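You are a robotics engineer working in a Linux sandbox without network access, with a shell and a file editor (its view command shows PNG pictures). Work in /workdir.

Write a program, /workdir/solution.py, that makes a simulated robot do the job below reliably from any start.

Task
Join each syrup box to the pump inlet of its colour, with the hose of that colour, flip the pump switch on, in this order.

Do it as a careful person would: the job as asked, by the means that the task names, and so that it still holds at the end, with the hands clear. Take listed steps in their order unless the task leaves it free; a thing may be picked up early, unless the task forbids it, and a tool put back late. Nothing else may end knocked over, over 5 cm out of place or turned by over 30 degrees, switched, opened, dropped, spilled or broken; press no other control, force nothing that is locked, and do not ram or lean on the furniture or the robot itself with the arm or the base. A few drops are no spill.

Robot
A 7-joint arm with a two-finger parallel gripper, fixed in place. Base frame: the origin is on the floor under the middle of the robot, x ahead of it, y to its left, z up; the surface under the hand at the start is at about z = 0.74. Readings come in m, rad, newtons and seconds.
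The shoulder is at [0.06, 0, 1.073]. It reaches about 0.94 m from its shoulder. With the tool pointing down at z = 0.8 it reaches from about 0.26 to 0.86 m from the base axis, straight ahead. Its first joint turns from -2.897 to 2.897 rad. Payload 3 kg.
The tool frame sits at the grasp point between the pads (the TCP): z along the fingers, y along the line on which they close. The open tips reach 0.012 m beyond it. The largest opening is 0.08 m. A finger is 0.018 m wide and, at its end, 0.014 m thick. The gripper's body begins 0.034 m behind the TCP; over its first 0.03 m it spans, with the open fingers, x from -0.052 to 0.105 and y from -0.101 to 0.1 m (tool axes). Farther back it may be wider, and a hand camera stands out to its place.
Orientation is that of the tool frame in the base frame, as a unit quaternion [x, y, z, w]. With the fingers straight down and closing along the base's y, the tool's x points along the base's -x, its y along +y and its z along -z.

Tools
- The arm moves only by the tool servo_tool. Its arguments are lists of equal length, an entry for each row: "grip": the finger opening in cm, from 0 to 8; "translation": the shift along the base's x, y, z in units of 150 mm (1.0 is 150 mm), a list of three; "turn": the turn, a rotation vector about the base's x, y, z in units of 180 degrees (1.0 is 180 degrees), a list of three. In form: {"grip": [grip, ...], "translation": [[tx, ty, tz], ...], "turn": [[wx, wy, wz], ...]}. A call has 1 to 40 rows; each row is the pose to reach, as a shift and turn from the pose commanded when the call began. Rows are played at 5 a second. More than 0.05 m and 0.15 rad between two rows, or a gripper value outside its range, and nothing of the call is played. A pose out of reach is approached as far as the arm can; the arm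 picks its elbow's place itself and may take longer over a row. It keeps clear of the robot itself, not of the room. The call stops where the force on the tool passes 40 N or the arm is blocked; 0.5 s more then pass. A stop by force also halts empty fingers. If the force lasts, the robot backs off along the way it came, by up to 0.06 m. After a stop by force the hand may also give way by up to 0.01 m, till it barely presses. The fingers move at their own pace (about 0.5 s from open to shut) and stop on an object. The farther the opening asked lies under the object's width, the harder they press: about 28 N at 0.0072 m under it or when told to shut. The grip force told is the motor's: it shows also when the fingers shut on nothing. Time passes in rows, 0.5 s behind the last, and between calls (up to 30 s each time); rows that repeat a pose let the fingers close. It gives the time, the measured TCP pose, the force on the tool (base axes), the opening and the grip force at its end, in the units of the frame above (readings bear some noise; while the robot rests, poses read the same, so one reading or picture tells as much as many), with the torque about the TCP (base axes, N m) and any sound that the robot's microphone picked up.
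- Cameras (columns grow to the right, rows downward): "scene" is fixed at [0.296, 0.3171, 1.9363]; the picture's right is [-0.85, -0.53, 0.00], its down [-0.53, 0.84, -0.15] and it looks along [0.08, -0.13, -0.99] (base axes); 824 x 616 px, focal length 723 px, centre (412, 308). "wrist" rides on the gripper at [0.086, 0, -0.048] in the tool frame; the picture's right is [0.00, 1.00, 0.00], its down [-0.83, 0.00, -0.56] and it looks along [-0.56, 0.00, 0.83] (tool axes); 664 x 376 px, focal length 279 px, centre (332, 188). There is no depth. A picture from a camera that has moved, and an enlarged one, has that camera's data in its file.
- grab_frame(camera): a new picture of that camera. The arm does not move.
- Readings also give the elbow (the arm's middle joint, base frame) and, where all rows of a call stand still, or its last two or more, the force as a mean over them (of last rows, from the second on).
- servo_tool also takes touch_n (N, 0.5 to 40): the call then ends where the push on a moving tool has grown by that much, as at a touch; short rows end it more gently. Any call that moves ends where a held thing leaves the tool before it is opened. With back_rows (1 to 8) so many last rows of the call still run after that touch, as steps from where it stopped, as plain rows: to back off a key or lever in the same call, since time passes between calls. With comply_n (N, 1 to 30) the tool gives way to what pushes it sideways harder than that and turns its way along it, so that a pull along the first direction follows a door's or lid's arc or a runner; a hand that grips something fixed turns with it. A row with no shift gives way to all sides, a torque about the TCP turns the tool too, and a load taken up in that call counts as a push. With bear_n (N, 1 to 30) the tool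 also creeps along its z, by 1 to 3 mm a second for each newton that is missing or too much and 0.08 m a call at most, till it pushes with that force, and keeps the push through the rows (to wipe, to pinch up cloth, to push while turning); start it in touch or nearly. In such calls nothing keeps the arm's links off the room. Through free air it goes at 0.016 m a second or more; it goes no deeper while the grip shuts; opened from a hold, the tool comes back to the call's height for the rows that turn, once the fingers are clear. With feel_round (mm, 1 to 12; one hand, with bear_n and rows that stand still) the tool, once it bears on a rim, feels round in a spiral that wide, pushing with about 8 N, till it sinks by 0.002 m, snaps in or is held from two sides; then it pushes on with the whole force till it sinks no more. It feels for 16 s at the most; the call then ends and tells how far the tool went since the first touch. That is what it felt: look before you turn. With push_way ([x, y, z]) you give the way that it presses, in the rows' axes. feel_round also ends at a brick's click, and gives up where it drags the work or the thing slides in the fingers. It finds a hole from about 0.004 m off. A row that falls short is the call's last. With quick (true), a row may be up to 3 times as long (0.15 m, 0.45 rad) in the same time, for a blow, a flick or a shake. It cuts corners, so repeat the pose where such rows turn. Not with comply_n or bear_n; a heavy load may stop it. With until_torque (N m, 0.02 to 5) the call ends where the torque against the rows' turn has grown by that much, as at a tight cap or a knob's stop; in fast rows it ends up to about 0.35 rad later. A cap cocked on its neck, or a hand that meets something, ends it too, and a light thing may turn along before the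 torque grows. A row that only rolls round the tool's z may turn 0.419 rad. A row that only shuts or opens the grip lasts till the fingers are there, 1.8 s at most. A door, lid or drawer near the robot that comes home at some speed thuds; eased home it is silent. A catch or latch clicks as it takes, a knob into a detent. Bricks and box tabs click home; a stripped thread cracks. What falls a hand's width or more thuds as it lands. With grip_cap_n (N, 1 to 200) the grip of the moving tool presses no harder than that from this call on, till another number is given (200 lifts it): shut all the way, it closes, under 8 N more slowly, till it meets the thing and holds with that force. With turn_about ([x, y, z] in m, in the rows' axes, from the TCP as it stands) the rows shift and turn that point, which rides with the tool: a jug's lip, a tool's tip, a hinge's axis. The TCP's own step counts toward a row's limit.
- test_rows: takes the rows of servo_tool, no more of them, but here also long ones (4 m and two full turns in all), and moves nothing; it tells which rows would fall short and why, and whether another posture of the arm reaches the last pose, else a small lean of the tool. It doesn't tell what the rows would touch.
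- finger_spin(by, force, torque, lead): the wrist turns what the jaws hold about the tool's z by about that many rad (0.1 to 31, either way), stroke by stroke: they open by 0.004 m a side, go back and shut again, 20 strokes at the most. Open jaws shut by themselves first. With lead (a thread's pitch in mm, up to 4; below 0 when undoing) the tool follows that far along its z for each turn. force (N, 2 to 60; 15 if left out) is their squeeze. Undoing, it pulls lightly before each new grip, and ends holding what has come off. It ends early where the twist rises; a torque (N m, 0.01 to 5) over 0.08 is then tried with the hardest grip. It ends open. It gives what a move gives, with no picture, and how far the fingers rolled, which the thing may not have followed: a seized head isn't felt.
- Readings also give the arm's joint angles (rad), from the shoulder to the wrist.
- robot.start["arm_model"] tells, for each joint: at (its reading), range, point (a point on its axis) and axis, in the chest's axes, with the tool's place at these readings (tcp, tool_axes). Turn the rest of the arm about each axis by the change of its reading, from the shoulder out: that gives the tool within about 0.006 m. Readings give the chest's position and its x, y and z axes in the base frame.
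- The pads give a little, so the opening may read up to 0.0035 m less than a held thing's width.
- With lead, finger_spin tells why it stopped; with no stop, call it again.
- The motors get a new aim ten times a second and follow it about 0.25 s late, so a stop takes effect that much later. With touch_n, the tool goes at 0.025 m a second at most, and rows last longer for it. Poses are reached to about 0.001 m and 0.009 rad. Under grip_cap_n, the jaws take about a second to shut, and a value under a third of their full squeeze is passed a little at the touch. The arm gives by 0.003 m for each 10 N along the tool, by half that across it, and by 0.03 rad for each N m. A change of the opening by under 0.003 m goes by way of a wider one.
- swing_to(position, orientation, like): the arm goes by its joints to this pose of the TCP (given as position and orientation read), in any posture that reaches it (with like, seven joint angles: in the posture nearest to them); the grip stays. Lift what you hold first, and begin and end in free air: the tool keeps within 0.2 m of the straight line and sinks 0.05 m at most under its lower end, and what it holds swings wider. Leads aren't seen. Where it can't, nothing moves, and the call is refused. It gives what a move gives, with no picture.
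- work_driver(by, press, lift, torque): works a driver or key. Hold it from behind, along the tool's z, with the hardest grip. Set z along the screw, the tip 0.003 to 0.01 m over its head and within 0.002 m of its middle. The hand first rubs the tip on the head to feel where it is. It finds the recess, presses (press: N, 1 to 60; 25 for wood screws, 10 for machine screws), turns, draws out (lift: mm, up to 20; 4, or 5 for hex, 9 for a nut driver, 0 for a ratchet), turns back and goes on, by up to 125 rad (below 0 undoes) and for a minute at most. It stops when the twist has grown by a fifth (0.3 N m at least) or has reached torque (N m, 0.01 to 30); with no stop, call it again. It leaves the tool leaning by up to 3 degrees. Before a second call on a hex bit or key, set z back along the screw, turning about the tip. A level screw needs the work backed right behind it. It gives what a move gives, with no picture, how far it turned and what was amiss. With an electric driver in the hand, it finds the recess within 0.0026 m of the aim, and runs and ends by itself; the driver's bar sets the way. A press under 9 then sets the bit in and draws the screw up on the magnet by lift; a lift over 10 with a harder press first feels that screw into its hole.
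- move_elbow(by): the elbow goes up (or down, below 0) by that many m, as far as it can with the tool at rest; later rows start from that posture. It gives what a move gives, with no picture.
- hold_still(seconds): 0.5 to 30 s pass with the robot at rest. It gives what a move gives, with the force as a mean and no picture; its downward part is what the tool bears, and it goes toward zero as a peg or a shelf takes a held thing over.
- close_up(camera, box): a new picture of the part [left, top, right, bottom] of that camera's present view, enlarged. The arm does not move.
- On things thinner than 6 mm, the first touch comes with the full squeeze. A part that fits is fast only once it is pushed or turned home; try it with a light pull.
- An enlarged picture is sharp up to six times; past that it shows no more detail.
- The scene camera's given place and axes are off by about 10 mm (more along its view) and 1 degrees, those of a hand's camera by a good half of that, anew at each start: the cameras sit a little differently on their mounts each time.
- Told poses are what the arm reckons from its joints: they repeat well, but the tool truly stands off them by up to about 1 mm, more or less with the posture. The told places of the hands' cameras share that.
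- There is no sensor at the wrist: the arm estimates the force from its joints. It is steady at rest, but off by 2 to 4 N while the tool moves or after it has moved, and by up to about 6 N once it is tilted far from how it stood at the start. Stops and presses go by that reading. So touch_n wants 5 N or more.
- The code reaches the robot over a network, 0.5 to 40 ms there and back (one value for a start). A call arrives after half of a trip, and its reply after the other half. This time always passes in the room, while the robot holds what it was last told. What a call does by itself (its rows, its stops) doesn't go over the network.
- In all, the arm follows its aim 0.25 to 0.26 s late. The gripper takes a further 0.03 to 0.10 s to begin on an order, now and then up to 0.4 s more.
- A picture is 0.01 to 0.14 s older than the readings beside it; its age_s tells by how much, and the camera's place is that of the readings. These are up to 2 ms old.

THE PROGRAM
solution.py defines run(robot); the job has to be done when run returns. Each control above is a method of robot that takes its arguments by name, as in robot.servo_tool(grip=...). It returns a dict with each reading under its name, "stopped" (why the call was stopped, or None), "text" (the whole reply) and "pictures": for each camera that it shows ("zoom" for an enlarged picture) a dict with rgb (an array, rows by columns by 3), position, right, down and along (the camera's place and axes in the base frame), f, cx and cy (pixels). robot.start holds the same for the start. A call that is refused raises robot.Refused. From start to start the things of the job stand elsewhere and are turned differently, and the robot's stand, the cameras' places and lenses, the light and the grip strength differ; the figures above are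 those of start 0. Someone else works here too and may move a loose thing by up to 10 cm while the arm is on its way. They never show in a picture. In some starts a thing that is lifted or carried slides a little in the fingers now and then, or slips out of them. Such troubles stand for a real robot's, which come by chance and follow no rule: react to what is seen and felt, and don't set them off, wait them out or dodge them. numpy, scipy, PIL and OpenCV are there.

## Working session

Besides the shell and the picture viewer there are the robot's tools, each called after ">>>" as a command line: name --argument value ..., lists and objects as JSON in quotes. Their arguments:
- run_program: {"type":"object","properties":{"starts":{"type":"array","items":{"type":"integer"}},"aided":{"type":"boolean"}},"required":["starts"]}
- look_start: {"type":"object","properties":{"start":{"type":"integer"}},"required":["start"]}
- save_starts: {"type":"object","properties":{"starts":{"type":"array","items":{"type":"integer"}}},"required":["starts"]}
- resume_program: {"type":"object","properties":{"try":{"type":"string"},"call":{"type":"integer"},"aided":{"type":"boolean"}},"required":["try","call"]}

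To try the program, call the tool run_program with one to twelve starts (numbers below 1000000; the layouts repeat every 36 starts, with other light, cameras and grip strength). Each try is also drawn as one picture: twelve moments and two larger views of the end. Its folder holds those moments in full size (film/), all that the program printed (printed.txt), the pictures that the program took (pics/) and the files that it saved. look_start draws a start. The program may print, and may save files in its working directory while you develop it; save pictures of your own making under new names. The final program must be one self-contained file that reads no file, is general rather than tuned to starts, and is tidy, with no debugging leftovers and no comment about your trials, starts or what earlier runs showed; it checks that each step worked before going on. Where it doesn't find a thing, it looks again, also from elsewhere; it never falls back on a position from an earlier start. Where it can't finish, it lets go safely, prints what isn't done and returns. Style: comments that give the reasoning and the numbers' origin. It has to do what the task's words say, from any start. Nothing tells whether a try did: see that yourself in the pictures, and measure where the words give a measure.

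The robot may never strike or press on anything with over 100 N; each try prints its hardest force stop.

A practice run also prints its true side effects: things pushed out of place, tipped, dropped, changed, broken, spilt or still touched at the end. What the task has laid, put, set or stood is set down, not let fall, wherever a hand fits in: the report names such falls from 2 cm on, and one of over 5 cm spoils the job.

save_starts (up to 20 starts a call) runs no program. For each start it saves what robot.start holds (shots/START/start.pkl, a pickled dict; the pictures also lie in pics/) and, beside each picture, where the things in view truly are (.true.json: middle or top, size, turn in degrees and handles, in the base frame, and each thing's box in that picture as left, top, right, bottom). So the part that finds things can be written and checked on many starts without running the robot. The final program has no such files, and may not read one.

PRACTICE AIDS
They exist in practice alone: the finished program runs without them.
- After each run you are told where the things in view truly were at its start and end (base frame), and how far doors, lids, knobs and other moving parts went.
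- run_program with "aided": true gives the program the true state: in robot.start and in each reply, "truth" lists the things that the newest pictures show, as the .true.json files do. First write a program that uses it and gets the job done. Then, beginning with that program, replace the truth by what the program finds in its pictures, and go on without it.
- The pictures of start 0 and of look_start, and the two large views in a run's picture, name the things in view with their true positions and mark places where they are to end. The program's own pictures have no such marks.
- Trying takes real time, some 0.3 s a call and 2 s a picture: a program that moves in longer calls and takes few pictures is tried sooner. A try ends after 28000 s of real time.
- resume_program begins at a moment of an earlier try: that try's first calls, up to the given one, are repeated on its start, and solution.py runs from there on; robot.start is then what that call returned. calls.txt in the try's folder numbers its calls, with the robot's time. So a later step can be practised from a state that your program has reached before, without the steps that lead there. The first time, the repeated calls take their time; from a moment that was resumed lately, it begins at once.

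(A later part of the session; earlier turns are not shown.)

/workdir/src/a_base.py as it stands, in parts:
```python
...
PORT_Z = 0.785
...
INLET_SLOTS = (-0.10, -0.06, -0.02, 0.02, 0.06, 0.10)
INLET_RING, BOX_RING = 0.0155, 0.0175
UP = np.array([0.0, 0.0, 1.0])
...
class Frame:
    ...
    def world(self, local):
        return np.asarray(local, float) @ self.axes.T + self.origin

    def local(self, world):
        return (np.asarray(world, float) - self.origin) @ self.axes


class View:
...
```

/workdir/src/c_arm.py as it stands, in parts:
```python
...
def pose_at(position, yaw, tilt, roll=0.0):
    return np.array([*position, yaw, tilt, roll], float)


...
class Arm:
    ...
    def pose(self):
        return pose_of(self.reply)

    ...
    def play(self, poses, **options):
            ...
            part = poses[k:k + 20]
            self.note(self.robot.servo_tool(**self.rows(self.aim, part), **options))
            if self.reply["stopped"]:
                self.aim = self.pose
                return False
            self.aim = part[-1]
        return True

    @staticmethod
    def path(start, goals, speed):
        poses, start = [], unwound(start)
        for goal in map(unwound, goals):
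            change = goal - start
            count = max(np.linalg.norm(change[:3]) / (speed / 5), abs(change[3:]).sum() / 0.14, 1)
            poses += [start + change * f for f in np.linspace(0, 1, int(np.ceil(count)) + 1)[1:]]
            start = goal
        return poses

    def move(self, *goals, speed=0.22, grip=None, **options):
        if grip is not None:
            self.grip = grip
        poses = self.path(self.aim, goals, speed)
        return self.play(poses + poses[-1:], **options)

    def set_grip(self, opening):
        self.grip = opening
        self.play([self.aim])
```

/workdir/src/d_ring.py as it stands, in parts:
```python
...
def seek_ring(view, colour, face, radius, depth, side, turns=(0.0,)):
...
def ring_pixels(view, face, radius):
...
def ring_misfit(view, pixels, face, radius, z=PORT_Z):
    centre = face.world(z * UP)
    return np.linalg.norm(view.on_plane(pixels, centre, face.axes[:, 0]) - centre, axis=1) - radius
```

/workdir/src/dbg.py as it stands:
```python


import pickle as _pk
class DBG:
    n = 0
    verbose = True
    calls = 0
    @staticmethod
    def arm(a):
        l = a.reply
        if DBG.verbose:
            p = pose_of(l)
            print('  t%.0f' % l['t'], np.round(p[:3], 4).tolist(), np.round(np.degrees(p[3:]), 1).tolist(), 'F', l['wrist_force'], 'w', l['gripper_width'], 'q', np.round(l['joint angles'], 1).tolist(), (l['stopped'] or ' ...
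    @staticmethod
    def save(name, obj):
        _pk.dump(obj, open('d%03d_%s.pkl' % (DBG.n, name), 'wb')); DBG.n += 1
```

View /workdir/tmp/a.png

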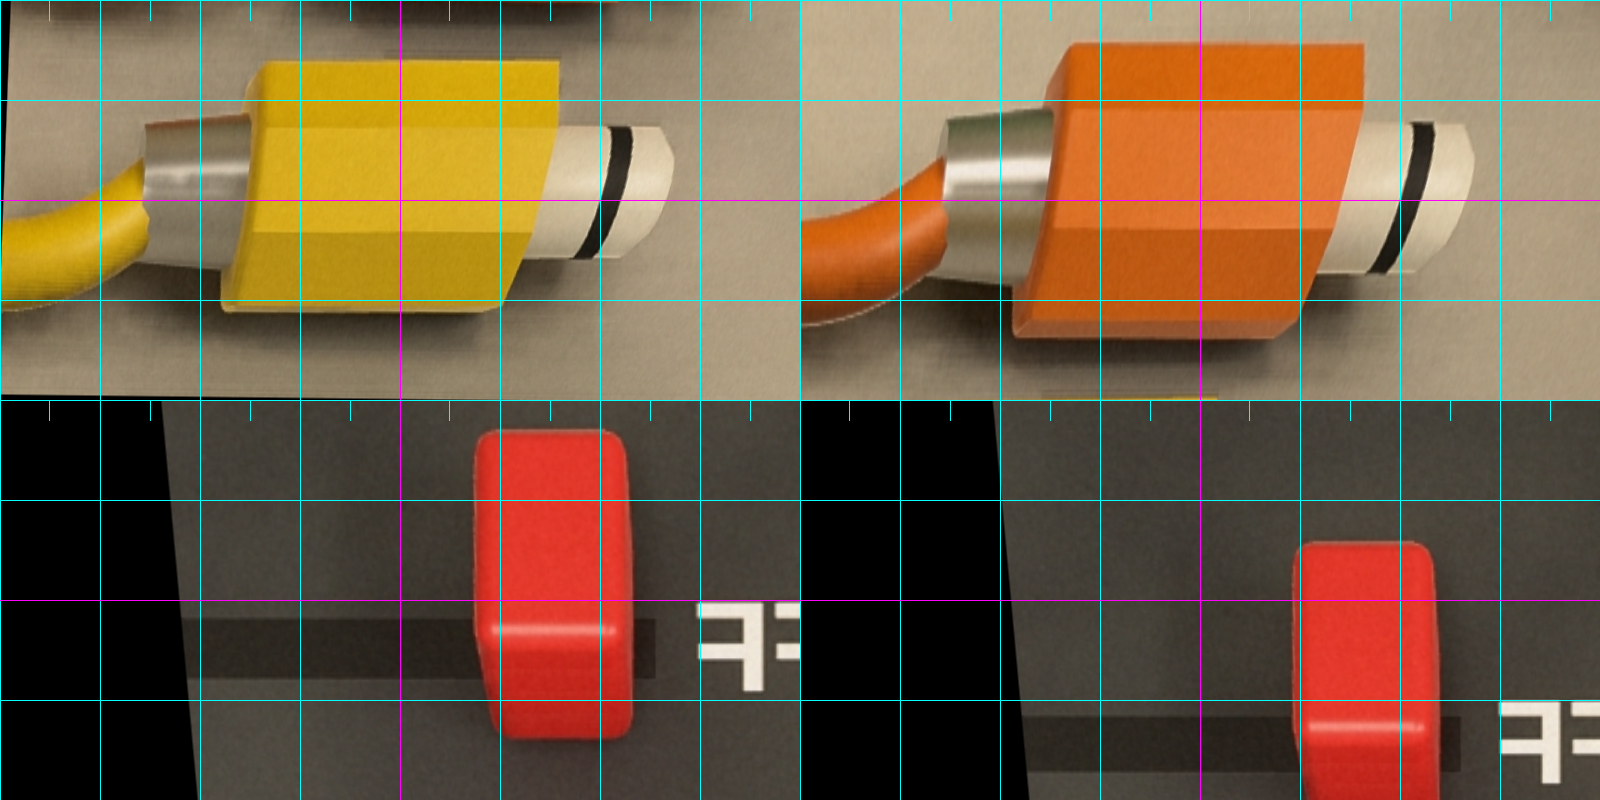

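```bash
cd /workdir; sed -i 's/INLET_RING, BOX_RING = 0.0155, 0.0175/INLET_RING, BOX_RING = 0.01475, 0.01665/' src/a_base.py
python3 - <<'E'
s=open('src/dbg.py').read()
s=s.replace("            print('  t%.0f'","            DBG.log('  t%.0f'").replace("    @staticmethod\n    def save","""    @staticmethod
    def log(*a):
        with open('log.txt', 'a') as f: print(*a, file=f)
    @staticmethod
    def save""").replace("l.get('heard', ''))","l.get('heard', ''), l.get('the tool went since the first touch', ''))").replace("'w', l['gripper_width'],","'Ty', l['ft_torque'], 'w', l['gripper_width'], l['gripper_force'],")
open('src/dbg.py','w').write(s)
E
cat > e6.py <<'E'
def run(robot):
    arm=Arm(robot); rad=np.radians
    pump=Frame((0.5756,0.1997),0); mount=np.r_[0.0011,0.0013,-0.0011,rad([0.04,0.56,-0.1])]; white=np.array([165,152,130.])
    tilt=rad(29)
    plug=Frame((0.416,0.171),rad(83))
    def at(F,u,z,v=0,t=tilt): return pose_at(F.world([u,v,z]),F.yaw,t)
    arm.move(at(plug,-0.013,0.85),grip=0.03)
    arm.move(at(plug,-0.013,0.765),speed=0.1)
    arm.move(at(plug,-0.013,0.75),speed=0.01,touch_n=6)
    z=arm.pose[2]+0.0007; dz=z-0.748
    arm.move(at(plug,-0.013,z)); arm.set_grip(0)
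    arm.move(at(plug,-0.013,0.84),speed=0.1)
    def measure(c,F):
        V=View(robot.grab_frame(camera='wrist')['pictures']['wrist'],white,mount)
        sc,B=seek_ring(V,c,F,BOX_RING,(-.03,.04),(-.03,.03),rad([-10,0,10]))
        px=ring_pixels(V,B,BOX_RING)
        R=least_squares(lambda p:1000*ring_misfit(V,px,Frame(p[:2],p[2]),BOX_RING),[*B.origin[:2],B.yaw],loss='soft_l1',f_scale=0.2,x_scale=1e-3)
        DBG.log('box',c,sc,len(px),pump.local([*R.x[:2],0]),np.degrees(R.x[2]))
    for name,port in (('inlet',Frame(pump.world([0,-0.1,0]),0)),('green',Frame(pump.world([-0.0249,-0.3581,0]),rad(-11.4))),('red',Frame(pump.world([-0.0103,0.3473,0]),rad(31.1)))):
        DBG.log(name)
        arm.move(at(port,-0.09,0.84))
        arm.move(at(port,-0.045,PORT_Z+dz),speed=0.06)
        if name!='red':
            for i in range(24):
                arm.play([at(port,-0.039+0.002*i,PORT_Z+dz)])
                if arm.reply.get('heard') or arm.reply['wrist_force'][0]<-24: break
        else:
            arm.play([arm.aim]*4,bear_n=20,feel_round=4,push_way=list(port.axes[:,0]))
        robot.close_up(camera='wrist',box=[249,282,415,376])
        p=arm.pose; arm.move(p)
        arm.move(p-np.r_[0.03*port.axes[:,0],0,0,0],speed=0.02)
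        arm.move(at(port,-0.09,0.84,0.04,rad(20)))
        if name!='inlet': measure(name,port)
E
cat src/a_base.py src/b_row.py src/c_arm.py src/d_ring.py src/dbg.py e6.py > solution.py
```

```text
(no output)
```

>>> run_program --starts '[6]'

```text
start 6: the program ran to its end; ended at 86 s after 75 calls; force stops 0; side effects: sy green hose a is still touched; picture: runs/010_start6/film.png
truly, at the start (base frame, m): brown hose middle [0.401, 0.485, 0.744]; brown hose plug middle [0.41, 0.665, 0.748], turned 1.0 degrees; brown hose plug middle [0.42, 0.309, 0.748], turned -178.0 degrees; orange hose middle [0.499, -0.019, 0.744]; orange hose plug middle [0.514, 0.158, 0.748], turned -4.0 degrees; orange hose plug middle [0.492, -0.197, 0.748], turned 176.0 degrees; red hose middle [0.41, 0.42, 0.751]; red hose plug middle [0.422, 0.597, 0.748], turned -1.0 degrees; red hose plug middle [0.414, 0.242, 0.748], turned -180.0 degrees; green hose middle [0.392, -0.006, 0.744]; green hose plug middle [0.416, 0.171, 0.748], turned -7.0 degrees; green hose plug middle [0.375, -0.183, 0.748], turned 173.0 degrees; blue hose middle [0.491, 0.448, 0.744]; blue hose plug middle [0.479, 0.626, 0.748], turned 5.0 degrees; blue hose plug middle [0.51, 0.271, 0.748], turned -175.0 degrees; yellow hose middle [0.446, 0.001, 0.744]
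truly, at the end (base frame, m): brown hose middle [0.401, 0.485, 0.744]; brown hose plug middle [0.41, 0.665, 0.748], turned 1.0 degrees; brown hose plug middle [0.42, 0.309, 0.748], turned -178.0 degrees; orange hose middle [0.499, -0.019, 0.744]; orange hose plug middle [0.514, 0.158, 0.748], turned -4.0 degrees; orange hose plug middle [0.492, -0.197, 0.748], turned 176.0 degrees; red hose middle [0.41, 0.42, 0.751]; red hose plug middle [0.422, 0.597, 0.748], turned -1.0 degrees; red hose plug middle [0.414, 0.242, 0.748], turned -180.0 degrees; green hose middle [0.312, 0.177, 0.788]; green hose plug middle [0.421, 0.183, 0.897], turned -86.0 degrees; blue hose middle [0.491, 0.448, 0.744]; blue hose plug middle [0.479, 0.626, 0.748], turned 5.0 degrees; blue hose plug middle [0.51, 0.271, 0.748], turned -175.0 degrees; yellow hose middle [0.446, 0.001, 0.744]; yellow hose plug middle [0.463, 0.179, 0.748], turned -4.0 degrees
```

```bash
cd /workdir; cut -c1-250 runs/010_start6/log.txt | sed 's/q \[[^]]*\]//'
```

```text
  t4 [0.4145, 0.1584, 0.85] [82.9, 29.0, -0.3] F [-0.8, 0.2, -1.1] Ty [0.19, 0.03, -0.17] w 0.0301 0.0    
  t5 [0.4147, 0.1578, 0.765] [82.9, 29.1, -0.2] F [0.2, 0.7, -1.3] Ty [0.16, 0.17, 0.05] w 0.0301 0.0    
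  t8 [0.4143, 0.1576, 0.7551] [82.9, 29.1, -0.1] F [-0.3, 1.1, -0.1] Ty [0.08, 0.12, -0.07] w 0.0301 0.2  stopped in row 8: the force on the tool changed by as much as was asked; th  
  t9 [0.4144, 0.1579, 0.7562] [82.9, 28.9, 0.1] F [-0.1, 1.2, -0.9] Ty [0.09, 0.18, -0.1] w 0.0301 0.1    
  t10 [0.4145, 0.1582, 0.7554] [83.0, 28.8, 0.2] F [-0.5, 0.4, 0.4] Ty [0.09, 0.08, -0.11] w 0.0146 33.1    
  t11 [0.4142, 0.1584, 0.8399] [82.9, 28.8, 0.2] F [0.0, 0.6, -1.6] Ty [0.15, 0.12, -0.08] w 0.0146 33.2    
inlet
  t14 [0.4858, 0.1002, 0.8402] [-0.1, 28.9, 0.1] F [-1.6, -0.8, -0.9] Ty [0.16, -0.18, 0.03] w 0.0146 32.7    
  t15 [0.494, 0.0996, 0.8321] [0.1, 28.8, 0.2] F [-1.6, -0.7, -0.1] Ty [0.23, -0.17, 0.1] w 0.0146 33.1    
  t16 [0.5004, 0.0992, 0.8325] [-0.1, 28.9, 0.1] F [-2.1, -0.6, -0.5] Ty [0.21, -0.21, 0.08] w 0.0146 33.0    
  t17 [0.5027, 0.0996, 0.8323] [0.1, 28.8, 0.2] F [-1.7, -0.8, -1.0] Ty [0.28, -0.16, 0.1] w 0.0146 33.4    
  t18 [0.5039, 0.0991, 0.8322] [-0.1, 28.8, 0.1] F [-1.3, -0.7, -0.7] Ty [0.29, -0.13, 0.09] w 0.0146 32.8    
  t18 [0.5064, 0.0992, 0.8322] [-0.1, 28.8, 0.1] F [-1.8, -0.3, -0.8] Ty [0.2, -0.14, 0.02] w 0.0146 33.1    
  t19 [0.5089, 0.0994, 0.8321] [-0.1, 28.9, 0.1] F [-1.9, 0.3, -1.2] Ty [0.17, -0.16, 0.09] w 0.0146 33.4    
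  t20 [0.5105, 0.0997, 0.8322] [0.1, 28.8, 0.2] F [-1.6, -0.2, -1.2] Ty [0.24, -0.13, 0.15] w 0.0146 33.1    
  t20 [0.5126, 0.0991, 0.832] [-0.1, 28.8, 0.1] F [-1.9, -0.7, -0.4] Ty [0.31, -0.1, 0.14] w 0.0146 32.7    
  t21 [0.5146, 0.1001, 0.832] [-0.1, 28.8, 0.1] F [-1.6, -0.6, -0.4] Ty [0.28, -0.07, 0.05] w 0.0146 32.6    
  t22 [0.5168, 0.0998, 0.8321] [0.1, 28.8, 0.2] F [-1.2, -1.0, -0.6] Ty [0.3, 0.0, 0.02] w 0.0146 33.7    
  t23 [0.5181, 0.0995, 0.8322] [0.1, 28.8, 0.2] F [-1.4, -1.0, 0.0] Ty [0.29, -0.02, 0.05] w 0.0146 33.0    
  t24 [0.5204, 0.0994, 0.832] [-0.1, 28.8, 0.1] F [-1.8, -0.4, -0.3] Ty [0.18, -0.15, 0.03] w 0.0146 33.4    
  t24 [0.5225, 0.0994, 0.8321] [-0.1, 28.8, 0.1] F [-1.7, -0.5, 0.0] Ty [0.24, -0.15, 0.1] w 0.0146 33.2    
  t25 [0.5244, 0.1, 0.8324] [0.1, 28.8, 0.2] F [-2.2, -0.9, 0.3] Ty [0.31, -0.25, 0.03] w 0.0146 32.6    
  t26 [0.5267, 0.0997, 0.832] [-0.1, 28.8, 0.1] F [-1.7, -0.5, -0.2] Ty [0.28, -0.17, 0.07] w 0.0146 33.8    
  t26 [0.5278, 0.0993, 0.8321] [-0.1, 28.8, 0.1] F [-2.0, -0.1, 0.0] Ty [0.23, -0.15, 0.09] w 0.0146 32.9    
  t27 [0.5302, 0.0994, 0.8319] [-0.1, 28.8, 0.1] F [-1.9, -0.9, -0.1] Ty [0.26, -0.15, 0.14] w 0.0146 33.4    
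  t28 [0.5327, 0.0996, 0.8319] [-0.1, 28.8, 0.1] F [-1.3, -0.7, 0.6] Ty [0.18, -0.12, 0.06] w 0.0146 33.4    
  t29 [0.5348, 0.0988, 0.8321] [-0.1, 28.8, 0.1] F [-1.0, -0.8, 0.4] Ty [0.17, -0.1, 0.04] w 0.0146 32.9    
  t30 [0.536, 0.1, 0.832] [0.1, 28.8, 0.2] F [-0.8, -0.3, 0.5] Ty [0.25, -0.1, 0.01] w 0.0146 33.1    
  t30 [0.5364, 0.0999, 0.832] [-0.1, 28.7, 0.1] F [-7.1, -0.2, 1.7] Ty [0.15, -0.14, -0.01] w 0.0146 33.2    
  t31 [0.5365, 0.0997, 0.8322] [0.2, 28.2, 0.2] F [-11.2, -0.2, 2.4] Ty [0.15, -0.04, 0.03] w 0.0146 33.1    
  t32 [0.537, 0.0995, 0.8325] [0.2, 28.2, 0.3] F [-17.8, -0.2, 3.3] Ty [0.13, -0.03, 0.03] w 0.0146 32.9    
  t32 [0.5372, 0.0996, 0.8316] [0.2, 27.9, 0.3] F [-23.4, -0.1, 2.8] Ty [0.12, 0.06, 0.01] w 0.0146 33.0    
  t33 [0.5374, 0.0994, 0.8313] [0.2, 27.8, 0.3] F [-27.0, 0.3, 2.5] Ty [0.13, 0.05, 0.0] w 0.0146 33.3    
  t34 [0.502, 0.0988, 0.8704] [0.5, 27.4, 0.6] F [0.1, 0.5, 0.0] Ty [0.17, -0.03, -0.02] w 0.0146 32.8    
  t37 [0.4712, 0.0989, 0.8707] [0.5, 27.4, 0.6] F [-0.1, 0.6, -0.5] Ty [0.06, -0.03, -0.02] w 0.0146 32.9    
  t38 [0.4496, 0.1397, 0.8795] [-0.0, 19.5, 0.5] F [-0.3, -0.6, -0.3] Ty [0.25, -0.09, 0.02] w 0.0146 32.9    
green
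  t40 [0.4401, 0.0286, 0.8804] [-4.4, 22.6, 0.1] F [-1.5, 0.3, 0.8] Ty [0.21, -0.08, 0.11] w 0.0146 32.8    
  t42 [0.4849, 0.0201, 0.8336] [-4.4, 22.5, 0.2] F [-1.2, -0.7, -0.3] Ty [0.19, -0.04, 0.08] w 0.0146 33.5    
  t42 [0.4903, 0.0194, 0.8331] [-4.5, 22.5, 0.2] F [-1.2, -0.9, -0.2] Ty [0.21, -0.13, 0.12] w 0.0146 32.7    
  t43 [0.4917, 0.0189, 0.8329] [-4.4, 22.5, 0.2] F [-1.0, -0.5, -0.4] Ty [0.16, -0.1, 0.13] w 0.0146 32.8    
  t44 [0.4941, 0.0181, 0.8333] [-4.4, 22.5, 0.2] F [-1.5, -0.1, -0.6] Ty [0.16, -0.16, 0.09] w 0.0146 32.7    
  t45 [0.4956, 0.0177, 0.8334] [-4.5, 22.5, 0.2] F [-1.0, -0.5, -0.1] Ty [0.15, -0.11, 0.1] w 0.0146 33.3    
  t46 [0.4981, 0.0171, 0.8334] [-4.5, 22.5, 0.2] F [-0.9, 0.6, 0.2] Ty [0.1, -0.06, 0.06] w 0.0146 33.2    
  t46 [0.5002, 0.0177, 0.8333] [-4.4, 22.5, 0.2] F [0.0, 0.1, -0.1] Ty [0.11, -0.01, 0.12] w 0.0146 32.9    
  t47 [0.5018, 0.0166, 0.8334] [-4.5, 22.5, 0.2] F [-0.2, 0.4, -1.2] Ty [0.14, 0.0, 0.08] w 0.0146 33.5    
  t48 [0.5042, 0.016, 0.8334] [-4.5, 22.5, 0.2] F [-0.5, 0.5, -1.5] Ty [0.1, -0.07, 0.09] w 0.0146 33.5    
  t48 [0.5062, 0.0157, 0.8331] [-4.4, 22.5, 0.2] F [-1.1, 0.4, -1.1] Ty [0.13, -0.09, 0.08] w 0.0146 33.3    
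  t49 [0.5075, 0.0153, 0.8333] [-4.5, 22.5, 0.2] F [-0.9, 0.8, -1.8] Ty [0.05, -0.11, 0.03] w 0.0146 32.8    
  t50 [0.5096, 0.0156, 0.8332] [-4.4, 22.5, 0.2] F [-1.2, 0.0, -1.8] Ty [0.07, -0.12, 0.07] w 0.0146 32.3    
  t51 [0.5119, 0.0145, 0.8332] [-4.4, 22.5, 0.2] F [-1.0, 0.8, -1.5] Ty [0.07, -0.07, 0.05] w 0.0146 33.0    
  t52 [0.5138, 0.0139, 0.8332] [-4.5, 22.5, 0.2] F [-1.4, 0.9, -1.6] Ty [0.04, -0.16, 0.11] w 0.0146 32.9    
  t52 [0.5163, 0.0143, 0.8334] [-4.4, 22.5, 0.2] F [-1.5, 0.3, -1.4] Ty [0.17, -0.14, 0.09] w 0.0146 33.3    
  t53 [0.518, 0.013, 0.8333] [-4.5, 22.5, 0.2] F [-1.3, 0.8, -0.9] Ty [0.13, -0.12, -0.01] w 0.0146 32.9    
  t54 [0.5202, 0.013, 0.8331] [-4.4, 22.5, 0.2] F [-0.2, -0.3, -0.5] Ty [0.18, 0.01, 0.08] w 0.0146 33.2    
  t54 [0.5219, 0.0129, 0.8333] [-4.4, 22.5, 0.2] F [0.1, -0.2, -0.3] Ty [0.21, 0.01, 0.07] w 0.0146 33.1    
  t55 [0.5243, 0.0121, 0.8337] [-4.4, 22.5, 0.2] F [-0.9, -1.0, -0.5] Ty [0.29, -0.11, 0.07] w 0.0146 32.9    
  t56 [0.5256, 0.0116, 0.8336] [-4.5, 22.5, 0.2] F [-0.4, -0.6, -1.2] Ty [0.27, -0.03, 0.03] w 0.0146 32.6    
  t57 [0.5285, 0.0115, 0.8338] [-4.4, 22.5, 0.2] F [-1.1, -0.4, -0.7] Ty [0.18, -0.14, 0.08] w 0.0146 32.6    
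  t58 [0.5297, 0.011, 0.8333] [-4.4, 22.5, 0.2] F [-1.7, -0.4, -0.7] Ty [0.23, -0.2, 0.08] w 0.0146 33.3    
  t58 [0.5321, 0.0105, 0.8335] [-4.4, 22.5, 0.2] F [-2.3, -0.2, -0.8] Ty [0.18, -0.27, 0.06] w 0.0146 33.1    
  t59 [0.5342, 0.0098, 0.833] [-4.5, 22.5, 0.2] F [-2.6, -0.6, -0.3] Ty [0.22, -0.27, -0.01] w 0.0146 32.6    
  t60 [0.5362, 0.0102, 0.8334] [-4.3, 22.5, 0.2] F [-1.4, -0.4, -0.5] Ty [0.26, -0.16, 0.0] w 0.0146 32.7    
  t61 [0.5166, 0.1577, 0.8688] [2.1, 17.3, 1.5] F [-0.3, 0.9, -0.6] Ty [0.03, 0.02, 0.12] w 0.0146 32.9    
  t64 [0.487, 0.1634, 0.8684] [2.1, 17.3, 1.5] F [-0.9, -0.2, -0.9] Ty [0.18, -0.17, -0.02] w 0.0146 33.2    
  t65 [0.4504, 0.0461, 0.875] [-5.2, 14.6, 1.6] F [0.5, -1.0, -0.9] Ty [0.21, -0.05, 0.01] w 0.0146 33.6    
box green 1.7011425 60 [-0.02459114 -0.358281    0.        ] -11.257089803739898
red
  t67 [0.4547, 0.2052, 0.8756] [6.3, 17.3, 1.9] F [-0.6, -0.1, -1.6] Ty [0.1, -0.16, -0.02] w 0.0146 32.8    
  t68 [0.4603, 0.2071, 0.8686] [6.6, 17.4, 2.5] F [-0.2, 1.0, -0.1] Ty [0.03, -0.06, -0.03] w 0.0146 33.4    
  t80 [0.4659, 0.2089, 0.8686] [6.6, 17.2, 2.9] F [-1.4, -0.1, -0.6] Ty [0.18, -0.18, 0.05] w 0.0146 33.2    
  t82 [0.419, -0.0355, 0.9285] [-12.7, 8.8, 0.8] F [0.1, -0.2, -1.0] Ty [0.07, -0.04, -0.06] w 0.0146 32.6    
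  t85 [0.3934, -0.0513, 0.928] [-12.7, 8.8, 0.8] F [-0.5, -1.3, -1.4] Ty [0.21, -0.1, 0.01] w 0.0146 33.0    
  t86 [0.4115, 0.1825, 0.9077] [4.2, 12.1, 0.1] F [-0.1, 0.6, -0.9] Ty [0.02, -0.04, 0.0] w 0.0146 32.8    
box red 1.5530742 46 [-0.01054245  0.34745592  0.        ] 31.003378285476114
```

```bash
cd /workdir; ls; ls src runs; cat src/a_base.py src/b_row.py src/c_arm.py src/d_ring.py src/dbg.py
```

```text
col.py
e1.py
e2.py
e3.py
e4.py
e5.py
e6.py
m1.py
m2.py
m3.py
mont.py
pics
rows.pkl
runs
shots
solution.py
src
st1.py
start0
t_cal.py
t_row.py
tmp
xlib.py
runs:
002_start1
004_start0
005_start2
006_start0
007_start0
008_start0
009_start0
009_start23
009_start33
009_start4
009_start6
009_start8
010_start6

src:
a_base.py
b_row.py
c_arm.py
d_ring.py
dbg.py
import cv2
import numpy as np
from scipy.optimize import least_squares
from scipy.spatial.transform import Rotation

TABLE = 0.74
BOX_TOP, BOX_DEPTH, BOX_HALF, LABEL_DEPTH = 0.89, 0.20, 0.043, 0.05
PUMP_TOP, PUMP_HALF = 0.84, 0.125
PORT_Z = 0.785
BOX_SLOTS = (-0.352, -0.262, -0.172, 0.172, 0.262, 0.352)
INLET_SLOTS = (-0.10, -0.06, -0.02, 0.02, 0.06, 0.10)
INLET_RING, BOX_RING = 0.01475, 0.01665
UP = np.array([0.0, 0.0, 1.0])

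# name: (hue range in degrees, saturation range, brightness range relative to the table)
PAINTS = {
    "red": ((-14, 7), (0.50, 1.0), (0.35, 9.0)),
    "brown": ((7, 23), (0.27, 0.68), (0.20, 0.80)),
    "orange": ((17, 35), (0.68, 1.0), (0.55, 9.0)),
    "yellow": ((42, 64), (0.55, 1.0), (0.45, 9.0)),
    "green": ((90, 140), (0.35, 1.0), (0.20, 9.0)),
    "blue": ((205, 235), (0.45, 1.0), (0.35, 9.0)),
}
CARDBOARD = ((24, 42), (0.25, 0.66), (0.60, 1.5))


def heading(angle):
    return np.array([np.cos(angle), np.sin(angle), 0.0])


def turn(axis, angle):
    return Rotation.from_rotvec(np.asarray(axis, float) * angle).as_matrix()


def wrap(angle):
    return (angle + np.pi) % (2 * np.pi) - np.pi


def grid(*axes):
    return np.stack(np.meshgrid(*axes, indexing="ij"), -1).reshape(-1, len(axes))


class Frame:
    def __init__(self, origin, yaw):
        self.origin, self.yaw = np.array([origin[0], origin[1], 0.0]), yaw
        self.axes = turn(UP, yaw)

    def world(self, local):
        return np.asarray(local, float) @ self.axes.T + self.origin

    def local(self, world):
        return (np.asarray(world, float) - self.origin) @ self.axes


class View:
    def __init__(self, picture, white=None, mount=None):
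        self.rgb = picture["rgb"]
        self.told_origin = np.array(picture["position"], float)
        self.told_axes = np.array([picture[k] for k in ("right", "down", "along")], float).T
        self.f, self.centre = picture["f"], np.array([picture["cx"], picture["cy"]], float)
        self.size = np.array(self.rgb.shape[1::-1])
        self.remount(np.zeros(6) if mount is None else mount)
        self.balance(self.guess_white() if white is None else white)

    def remount(self, mount):
        self.origin = self.told_origin + self.told_axes @ mount[:3]
        self.axes = self.told_axes @ Rotation.from_rotvec(mount[3:]).as_matrix()

    def guess_white(self):
        pixels = self.rgb[::4, ::4].reshape(-1, 3).astype(float)
        pale = pixels[pixels.min(1) >= np.percentile(pixels.min(1), 75)]
        return np.median(pale, 0)

    def balance(self, white):
        self.white = white
        self.image = cv2.GaussianBlur(self.rgb.astype(np.float32), (0, 0), 0.6) / np.float32(white)
        self.hsv = cv2.cvtColor(self.image, cv2.COLOR_RGB2HSV)
        self.hsv[..., 0] = (self.hsv[..., 0] + 60) % 360 - 60

    def mask(self, paint):
        low, high = np.array(paint, float).T
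        return cv2.inRange(self.hsv, low, high).astype(np.float32) / 255

    def project(self, points):
        local = (np.asarray(points, float) - self.origin) @ self.axes
        return self.centre + self.f * local[..., :2] / np.maximum(local[..., 2:], 1e-6)

    def rays(self, pixels):
        flat = (np.asarray(pixels, float) - self.centre) / self.f
        return flat @ self.axes[:, :2].T + self.axes[:, 2]

    def on_plane(self, pixels, point, normal):
        rays = self.rays(pixels)
        return self.origin + rays * (((point - self.origin) @ normal) / (rays @ normal))[..., None]

    def sample(self, image, points, outside=0.0):
        # Pixel k covers k to k + 1, so its middle is at k + 0.5.
        pixels = np.clip(self.project(points) - 0.5, -1e4, 1e4).astype(np.float32)
        shape = pixels.shape[:-1]
        pixels = pixels.reshape(-1, shape[-1], 2)
        values = cv2.remap(image, pixels[..., 0], pixels[..., 1], cv2.INTER_LINEAR,
                           borderValue=(outside,) * 4)
        return values.reshape(shape + image.shape[2:])


def find_row(views):
    step, reach = 0.01, 1.3
    line = np.arange(-reach, reach, step)
    plane = grid(line, line, [0.0]).reshape(len(line), len(line), 3)
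    maps = np.zeros((3, len(line), len(line)), np.float32)
    for view in views:
        card = view.mask(CARDBOARD)
        label = np.max([view.mask(paint) for paint in PAINTS.values()], 0)
        dark = ((view.hsv[..., 2] < 0.6) & (view.hsv[..., 1] < 0.3)).astype(np.float32)
        for k, (mask, z) in enumerate(((card, BOX_TOP), (label, BOX_TOP), (dark, PUMP_TOP))):
            maps[k] = np.maximum(maps[k], view.sample(cv2.blur(mask, (5, 5)), plane + z * UP))
    patch = np.arange(-45, 46) * step
    patch = grid(patch, patch, [0.0]).reshape(91, 91, 3)
    best = (-np.inf, None)
    for yaw in np.radians(np.arange(-180, 180, 2)):
        u, v, _ = np.moveaxis(Frame((0, 0), yaw).local(patch), -1, 0)
        boxes = (abs(v) > PUMP_HALF) & (abs(v) < BOX_SLOTS[-1] + BOX_HALF)
        card = boxes & (u > LABEL_DEPTH) & (u < BOX_DEPTH)
        label = boxes & (u > 0) & (u < LABEL_DEPTH)
        pump = (abs(v) < PUMP_HALF) & (u > 0) & (u < 0.16)
        share = [m / m.sum() for m in (card, label, pump)]
        kernels = (share[0] - 0.5 * share[1] - share[2], share[1] - share[0], 0.5 * share[2])
        score = sum(cv2.filter2D(m, -1, k.astype(np.float32), borderType=cv2.BORDER_CONSTANT)
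                    for m, k in zip(maps, kernels))
        # The ports face the robot and lie within its reach.
        ahead = plane @ heading(yaw)
        score[(ahead < 0.3) | (np.linalg.norm(plane, axis=-1) > 1.0)] = -np.inf
        at = np.unravel_index(score.argmax(), score.shape)
        if score[at] > best[0]:
            best = (score[at], Frame(plane[at], yaw))
    return best


def attitude(yaw, tilt, roll=0.0):
    return turn(UP, yaw) @ turn((1, 0, 0), roll) @ turn((0, -1, 0), tilt) @ np.diag([-1.0, 1.0, -1.0])


def pose_at(position, yaw, tilt, roll=0.0):
    return np.array([*position, yaw, tilt, roll], float)


def pose_of(reply):
    position = np.array(reply["position"], float)
    axes = Rotation.from_quat(reply["orientation"]).as_matrix() @ np.diag([-1.0, 1.0, -1.0])
    yaw, roll, pitch = Rotation.from_matrix(axes).as_euler("ZXY")
    return pose_at(position, yaw, -pitch, roll)


def unwound(pose):
    pose = pose.copy()
    middle = np.arctan2(pose[1], pose[0] - SHOULDER[0]) + np.radians(45)
    pose[3] = middle + wrap(pose[3] - middle)
    return pose


SHOULDER = np.array([0.06, 0.0, 1.073])


class Arm:
    def __init__(self, robot):
        self.robot, self.reply = robot, robot.start
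        self.aim = pose_of(robot.start)
        self.grip = min(robot.start["gripper_width"], 0.08)
        self.sounds = []

    @property
    def pose(self):
        return pose_of(self.reply)

    def rows(self, start, poses):
        back = attitude(*start[3:]).T
        return dict(grip=[100 * self.grip] * len(poses),
                    translation=[((p[:3] - start[:3]) / 0.15).tolist() for p in poses],
                    turn=[(Rotation.from_matrix(attitude(*p[3:]) @ back).as_rotvec() / np.pi).tolist()
                          for p in poses])

    def note(self, reply):
        self.reply = reply
        if reply.get("heard"):
            self.sounds.append(str(reply["heard"]))
        DBG.arm(self)

    def play(self, poses, **options):
        for k in range(0, len(poses), 20):
            part = poses[k:k + 20]
            self.note(self.robot.servo_tool(**self.rows(self.aim, part), **options))
            if self.reply["stopped"]:
                self.aim = self.pose
                return False
            self.aim = part[-1]
        return True

    @staticmethod
    def path(start, goals, speed):
        poses, start = [], unwound(start)
        for goal in map(unwound, goals):
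            change = goal - start
            count = max(np.linalg.norm(change[:3]) / (speed / 5), abs(change[3:]).sum() / 0.14, 1)
            poses += [start + change * f for f in np.linspace(0, 1, int(np.ceil(count)) + 1)[1:]]
            start = goal
        return poses

    def move(self, *goals, speed=0.22, grip=None, **options):
        if grip is not None:
            self.grip = grip
        poses = self.path(self.aim, goals, speed)
        return self.play(poses + poses[-1:], **options)

        self.grip = opening
        self.play([self.aim])


def circle(radius, count):
    angles = np.arange(count) * 2 * np.pi / count
    return radius * np.stack([0 * angles, np.cos(angles), np.sin(angles)], -1)


def white_lines(view, distance):
    width = int(0.004 * view.f / distance) | 1
    kernel = cv2.getStructuringElement(cv2.MORPH_ELLIPSE, (max(width, 5),) * 2)
    return cv2.morphologyEx(view.image.min(-1), cv2.MORPH_TOPHAT, kernel)


def seek_ring(view, colour, face, radius, depth, side, turns=(0.0,)):
    distance = np.linalg.norm(face.origin + PORT_Z * UP - view.origin)
    blur = 0.001 * view.f / distance
    lines = cv2.GaussianBlur(np.minimum(white_lines(view, distance) / 0.2, 1), (0, 0), blur)
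    paint = cv2.GaussianBlur(view.mask(PAINTS[colour]), (0, 0), blur)
    centres = face.world(grid(np.arange(*depth, 0.002), np.arange(*side, 0.0015), [PORT_Z]))[:, None]
    best = (0.0, None)
    for yaw in face.yaw + np.array(turns):
        axes = turn(UP, yaw).T
        score = (view.sample(lines, centres + circle(radius, 24) @ axes).mean(1)
                 - view.sample(lines, centres + circle(0.7 * radius, 12) @ axes).mean(1)
                 + view.sample(paint, centres + circle(0.7 * radius, 12) @ axes).mean(1)
                 - view.sample(paint, centres + circle(1.25 * radius, 12) @ axes).mean(1))
        if score.max() > best[0]:
            best = (score.max(), Frame(centres[score.argmax(), 0], yaw))
    return best


def ring_pixels(view, face, radius):
    centre = face.world(PORT_Z * UP)
    lines = white_lines(view, np.linalg.norm(centre - view.origin))
    radii = radius + np.linspace(-0.0035, 0.0035, 57)
    spokes = circle(1.0, 60) @ face.axes.T
    profiles = view.sample(lines, centre + spokes[:, None] * radii[:, None])
    peak = profiles.max(1, keepdims=True)
    weight = np.maximum(profiles - 0.6 * peak, 0) + 1e-9
    at = weight @ radii / weight.sum(1)
    spread = np.sqrt(np.maximum(weight @ radii ** 2 / weight.sum(1) - at ** 2, 0))
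    good = (peak[:, 0] > 0.06) & (spread < 0.0006)
    return view.project(centre + spokes * at[:, None])[good]


def ring_misfit(view, pixels, face, radius, z=PORT_Z):
    centre = face.world(z * UP)
    return np.linalg.norm(view.on_plane(pixels, centre, face.axes[:, 0]) - centre, axis=1) - radius


import pickle as _pk
class DBG:
    n = 0
    verbose = True
    calls = 0
    @staticmethod
    def arm(a):
        l = a.reply
        if DBG.verbose:
            p = pose_of(l)
            DBG.log('  t%.0f' % l['t'], np.round(p[:3], 4).tolist(), np.round(np.degrees(p[3:]), 1).tolist(), 'F', l['wrist_force'], 'Ty', l['ft_torque'], 'w', l['gripper_width'], l['gripper_force'], 'q', np.round(l['joint angles'], 1).tolist(), (l['stopped'] or '')[:75], l.get('heard', ''), l.get('the tool went since the first touch', ''))
    @staticmethod
    def log(*a):
        with open('log.txt', 'a') as f: print(*a, file=f)
    @staticmethod
    def save(name, obj):
        _pk.dump(obj, open('d%03d_%s.pkl' % (DBG.n, name), 'wb')); DBG.n += 1
```

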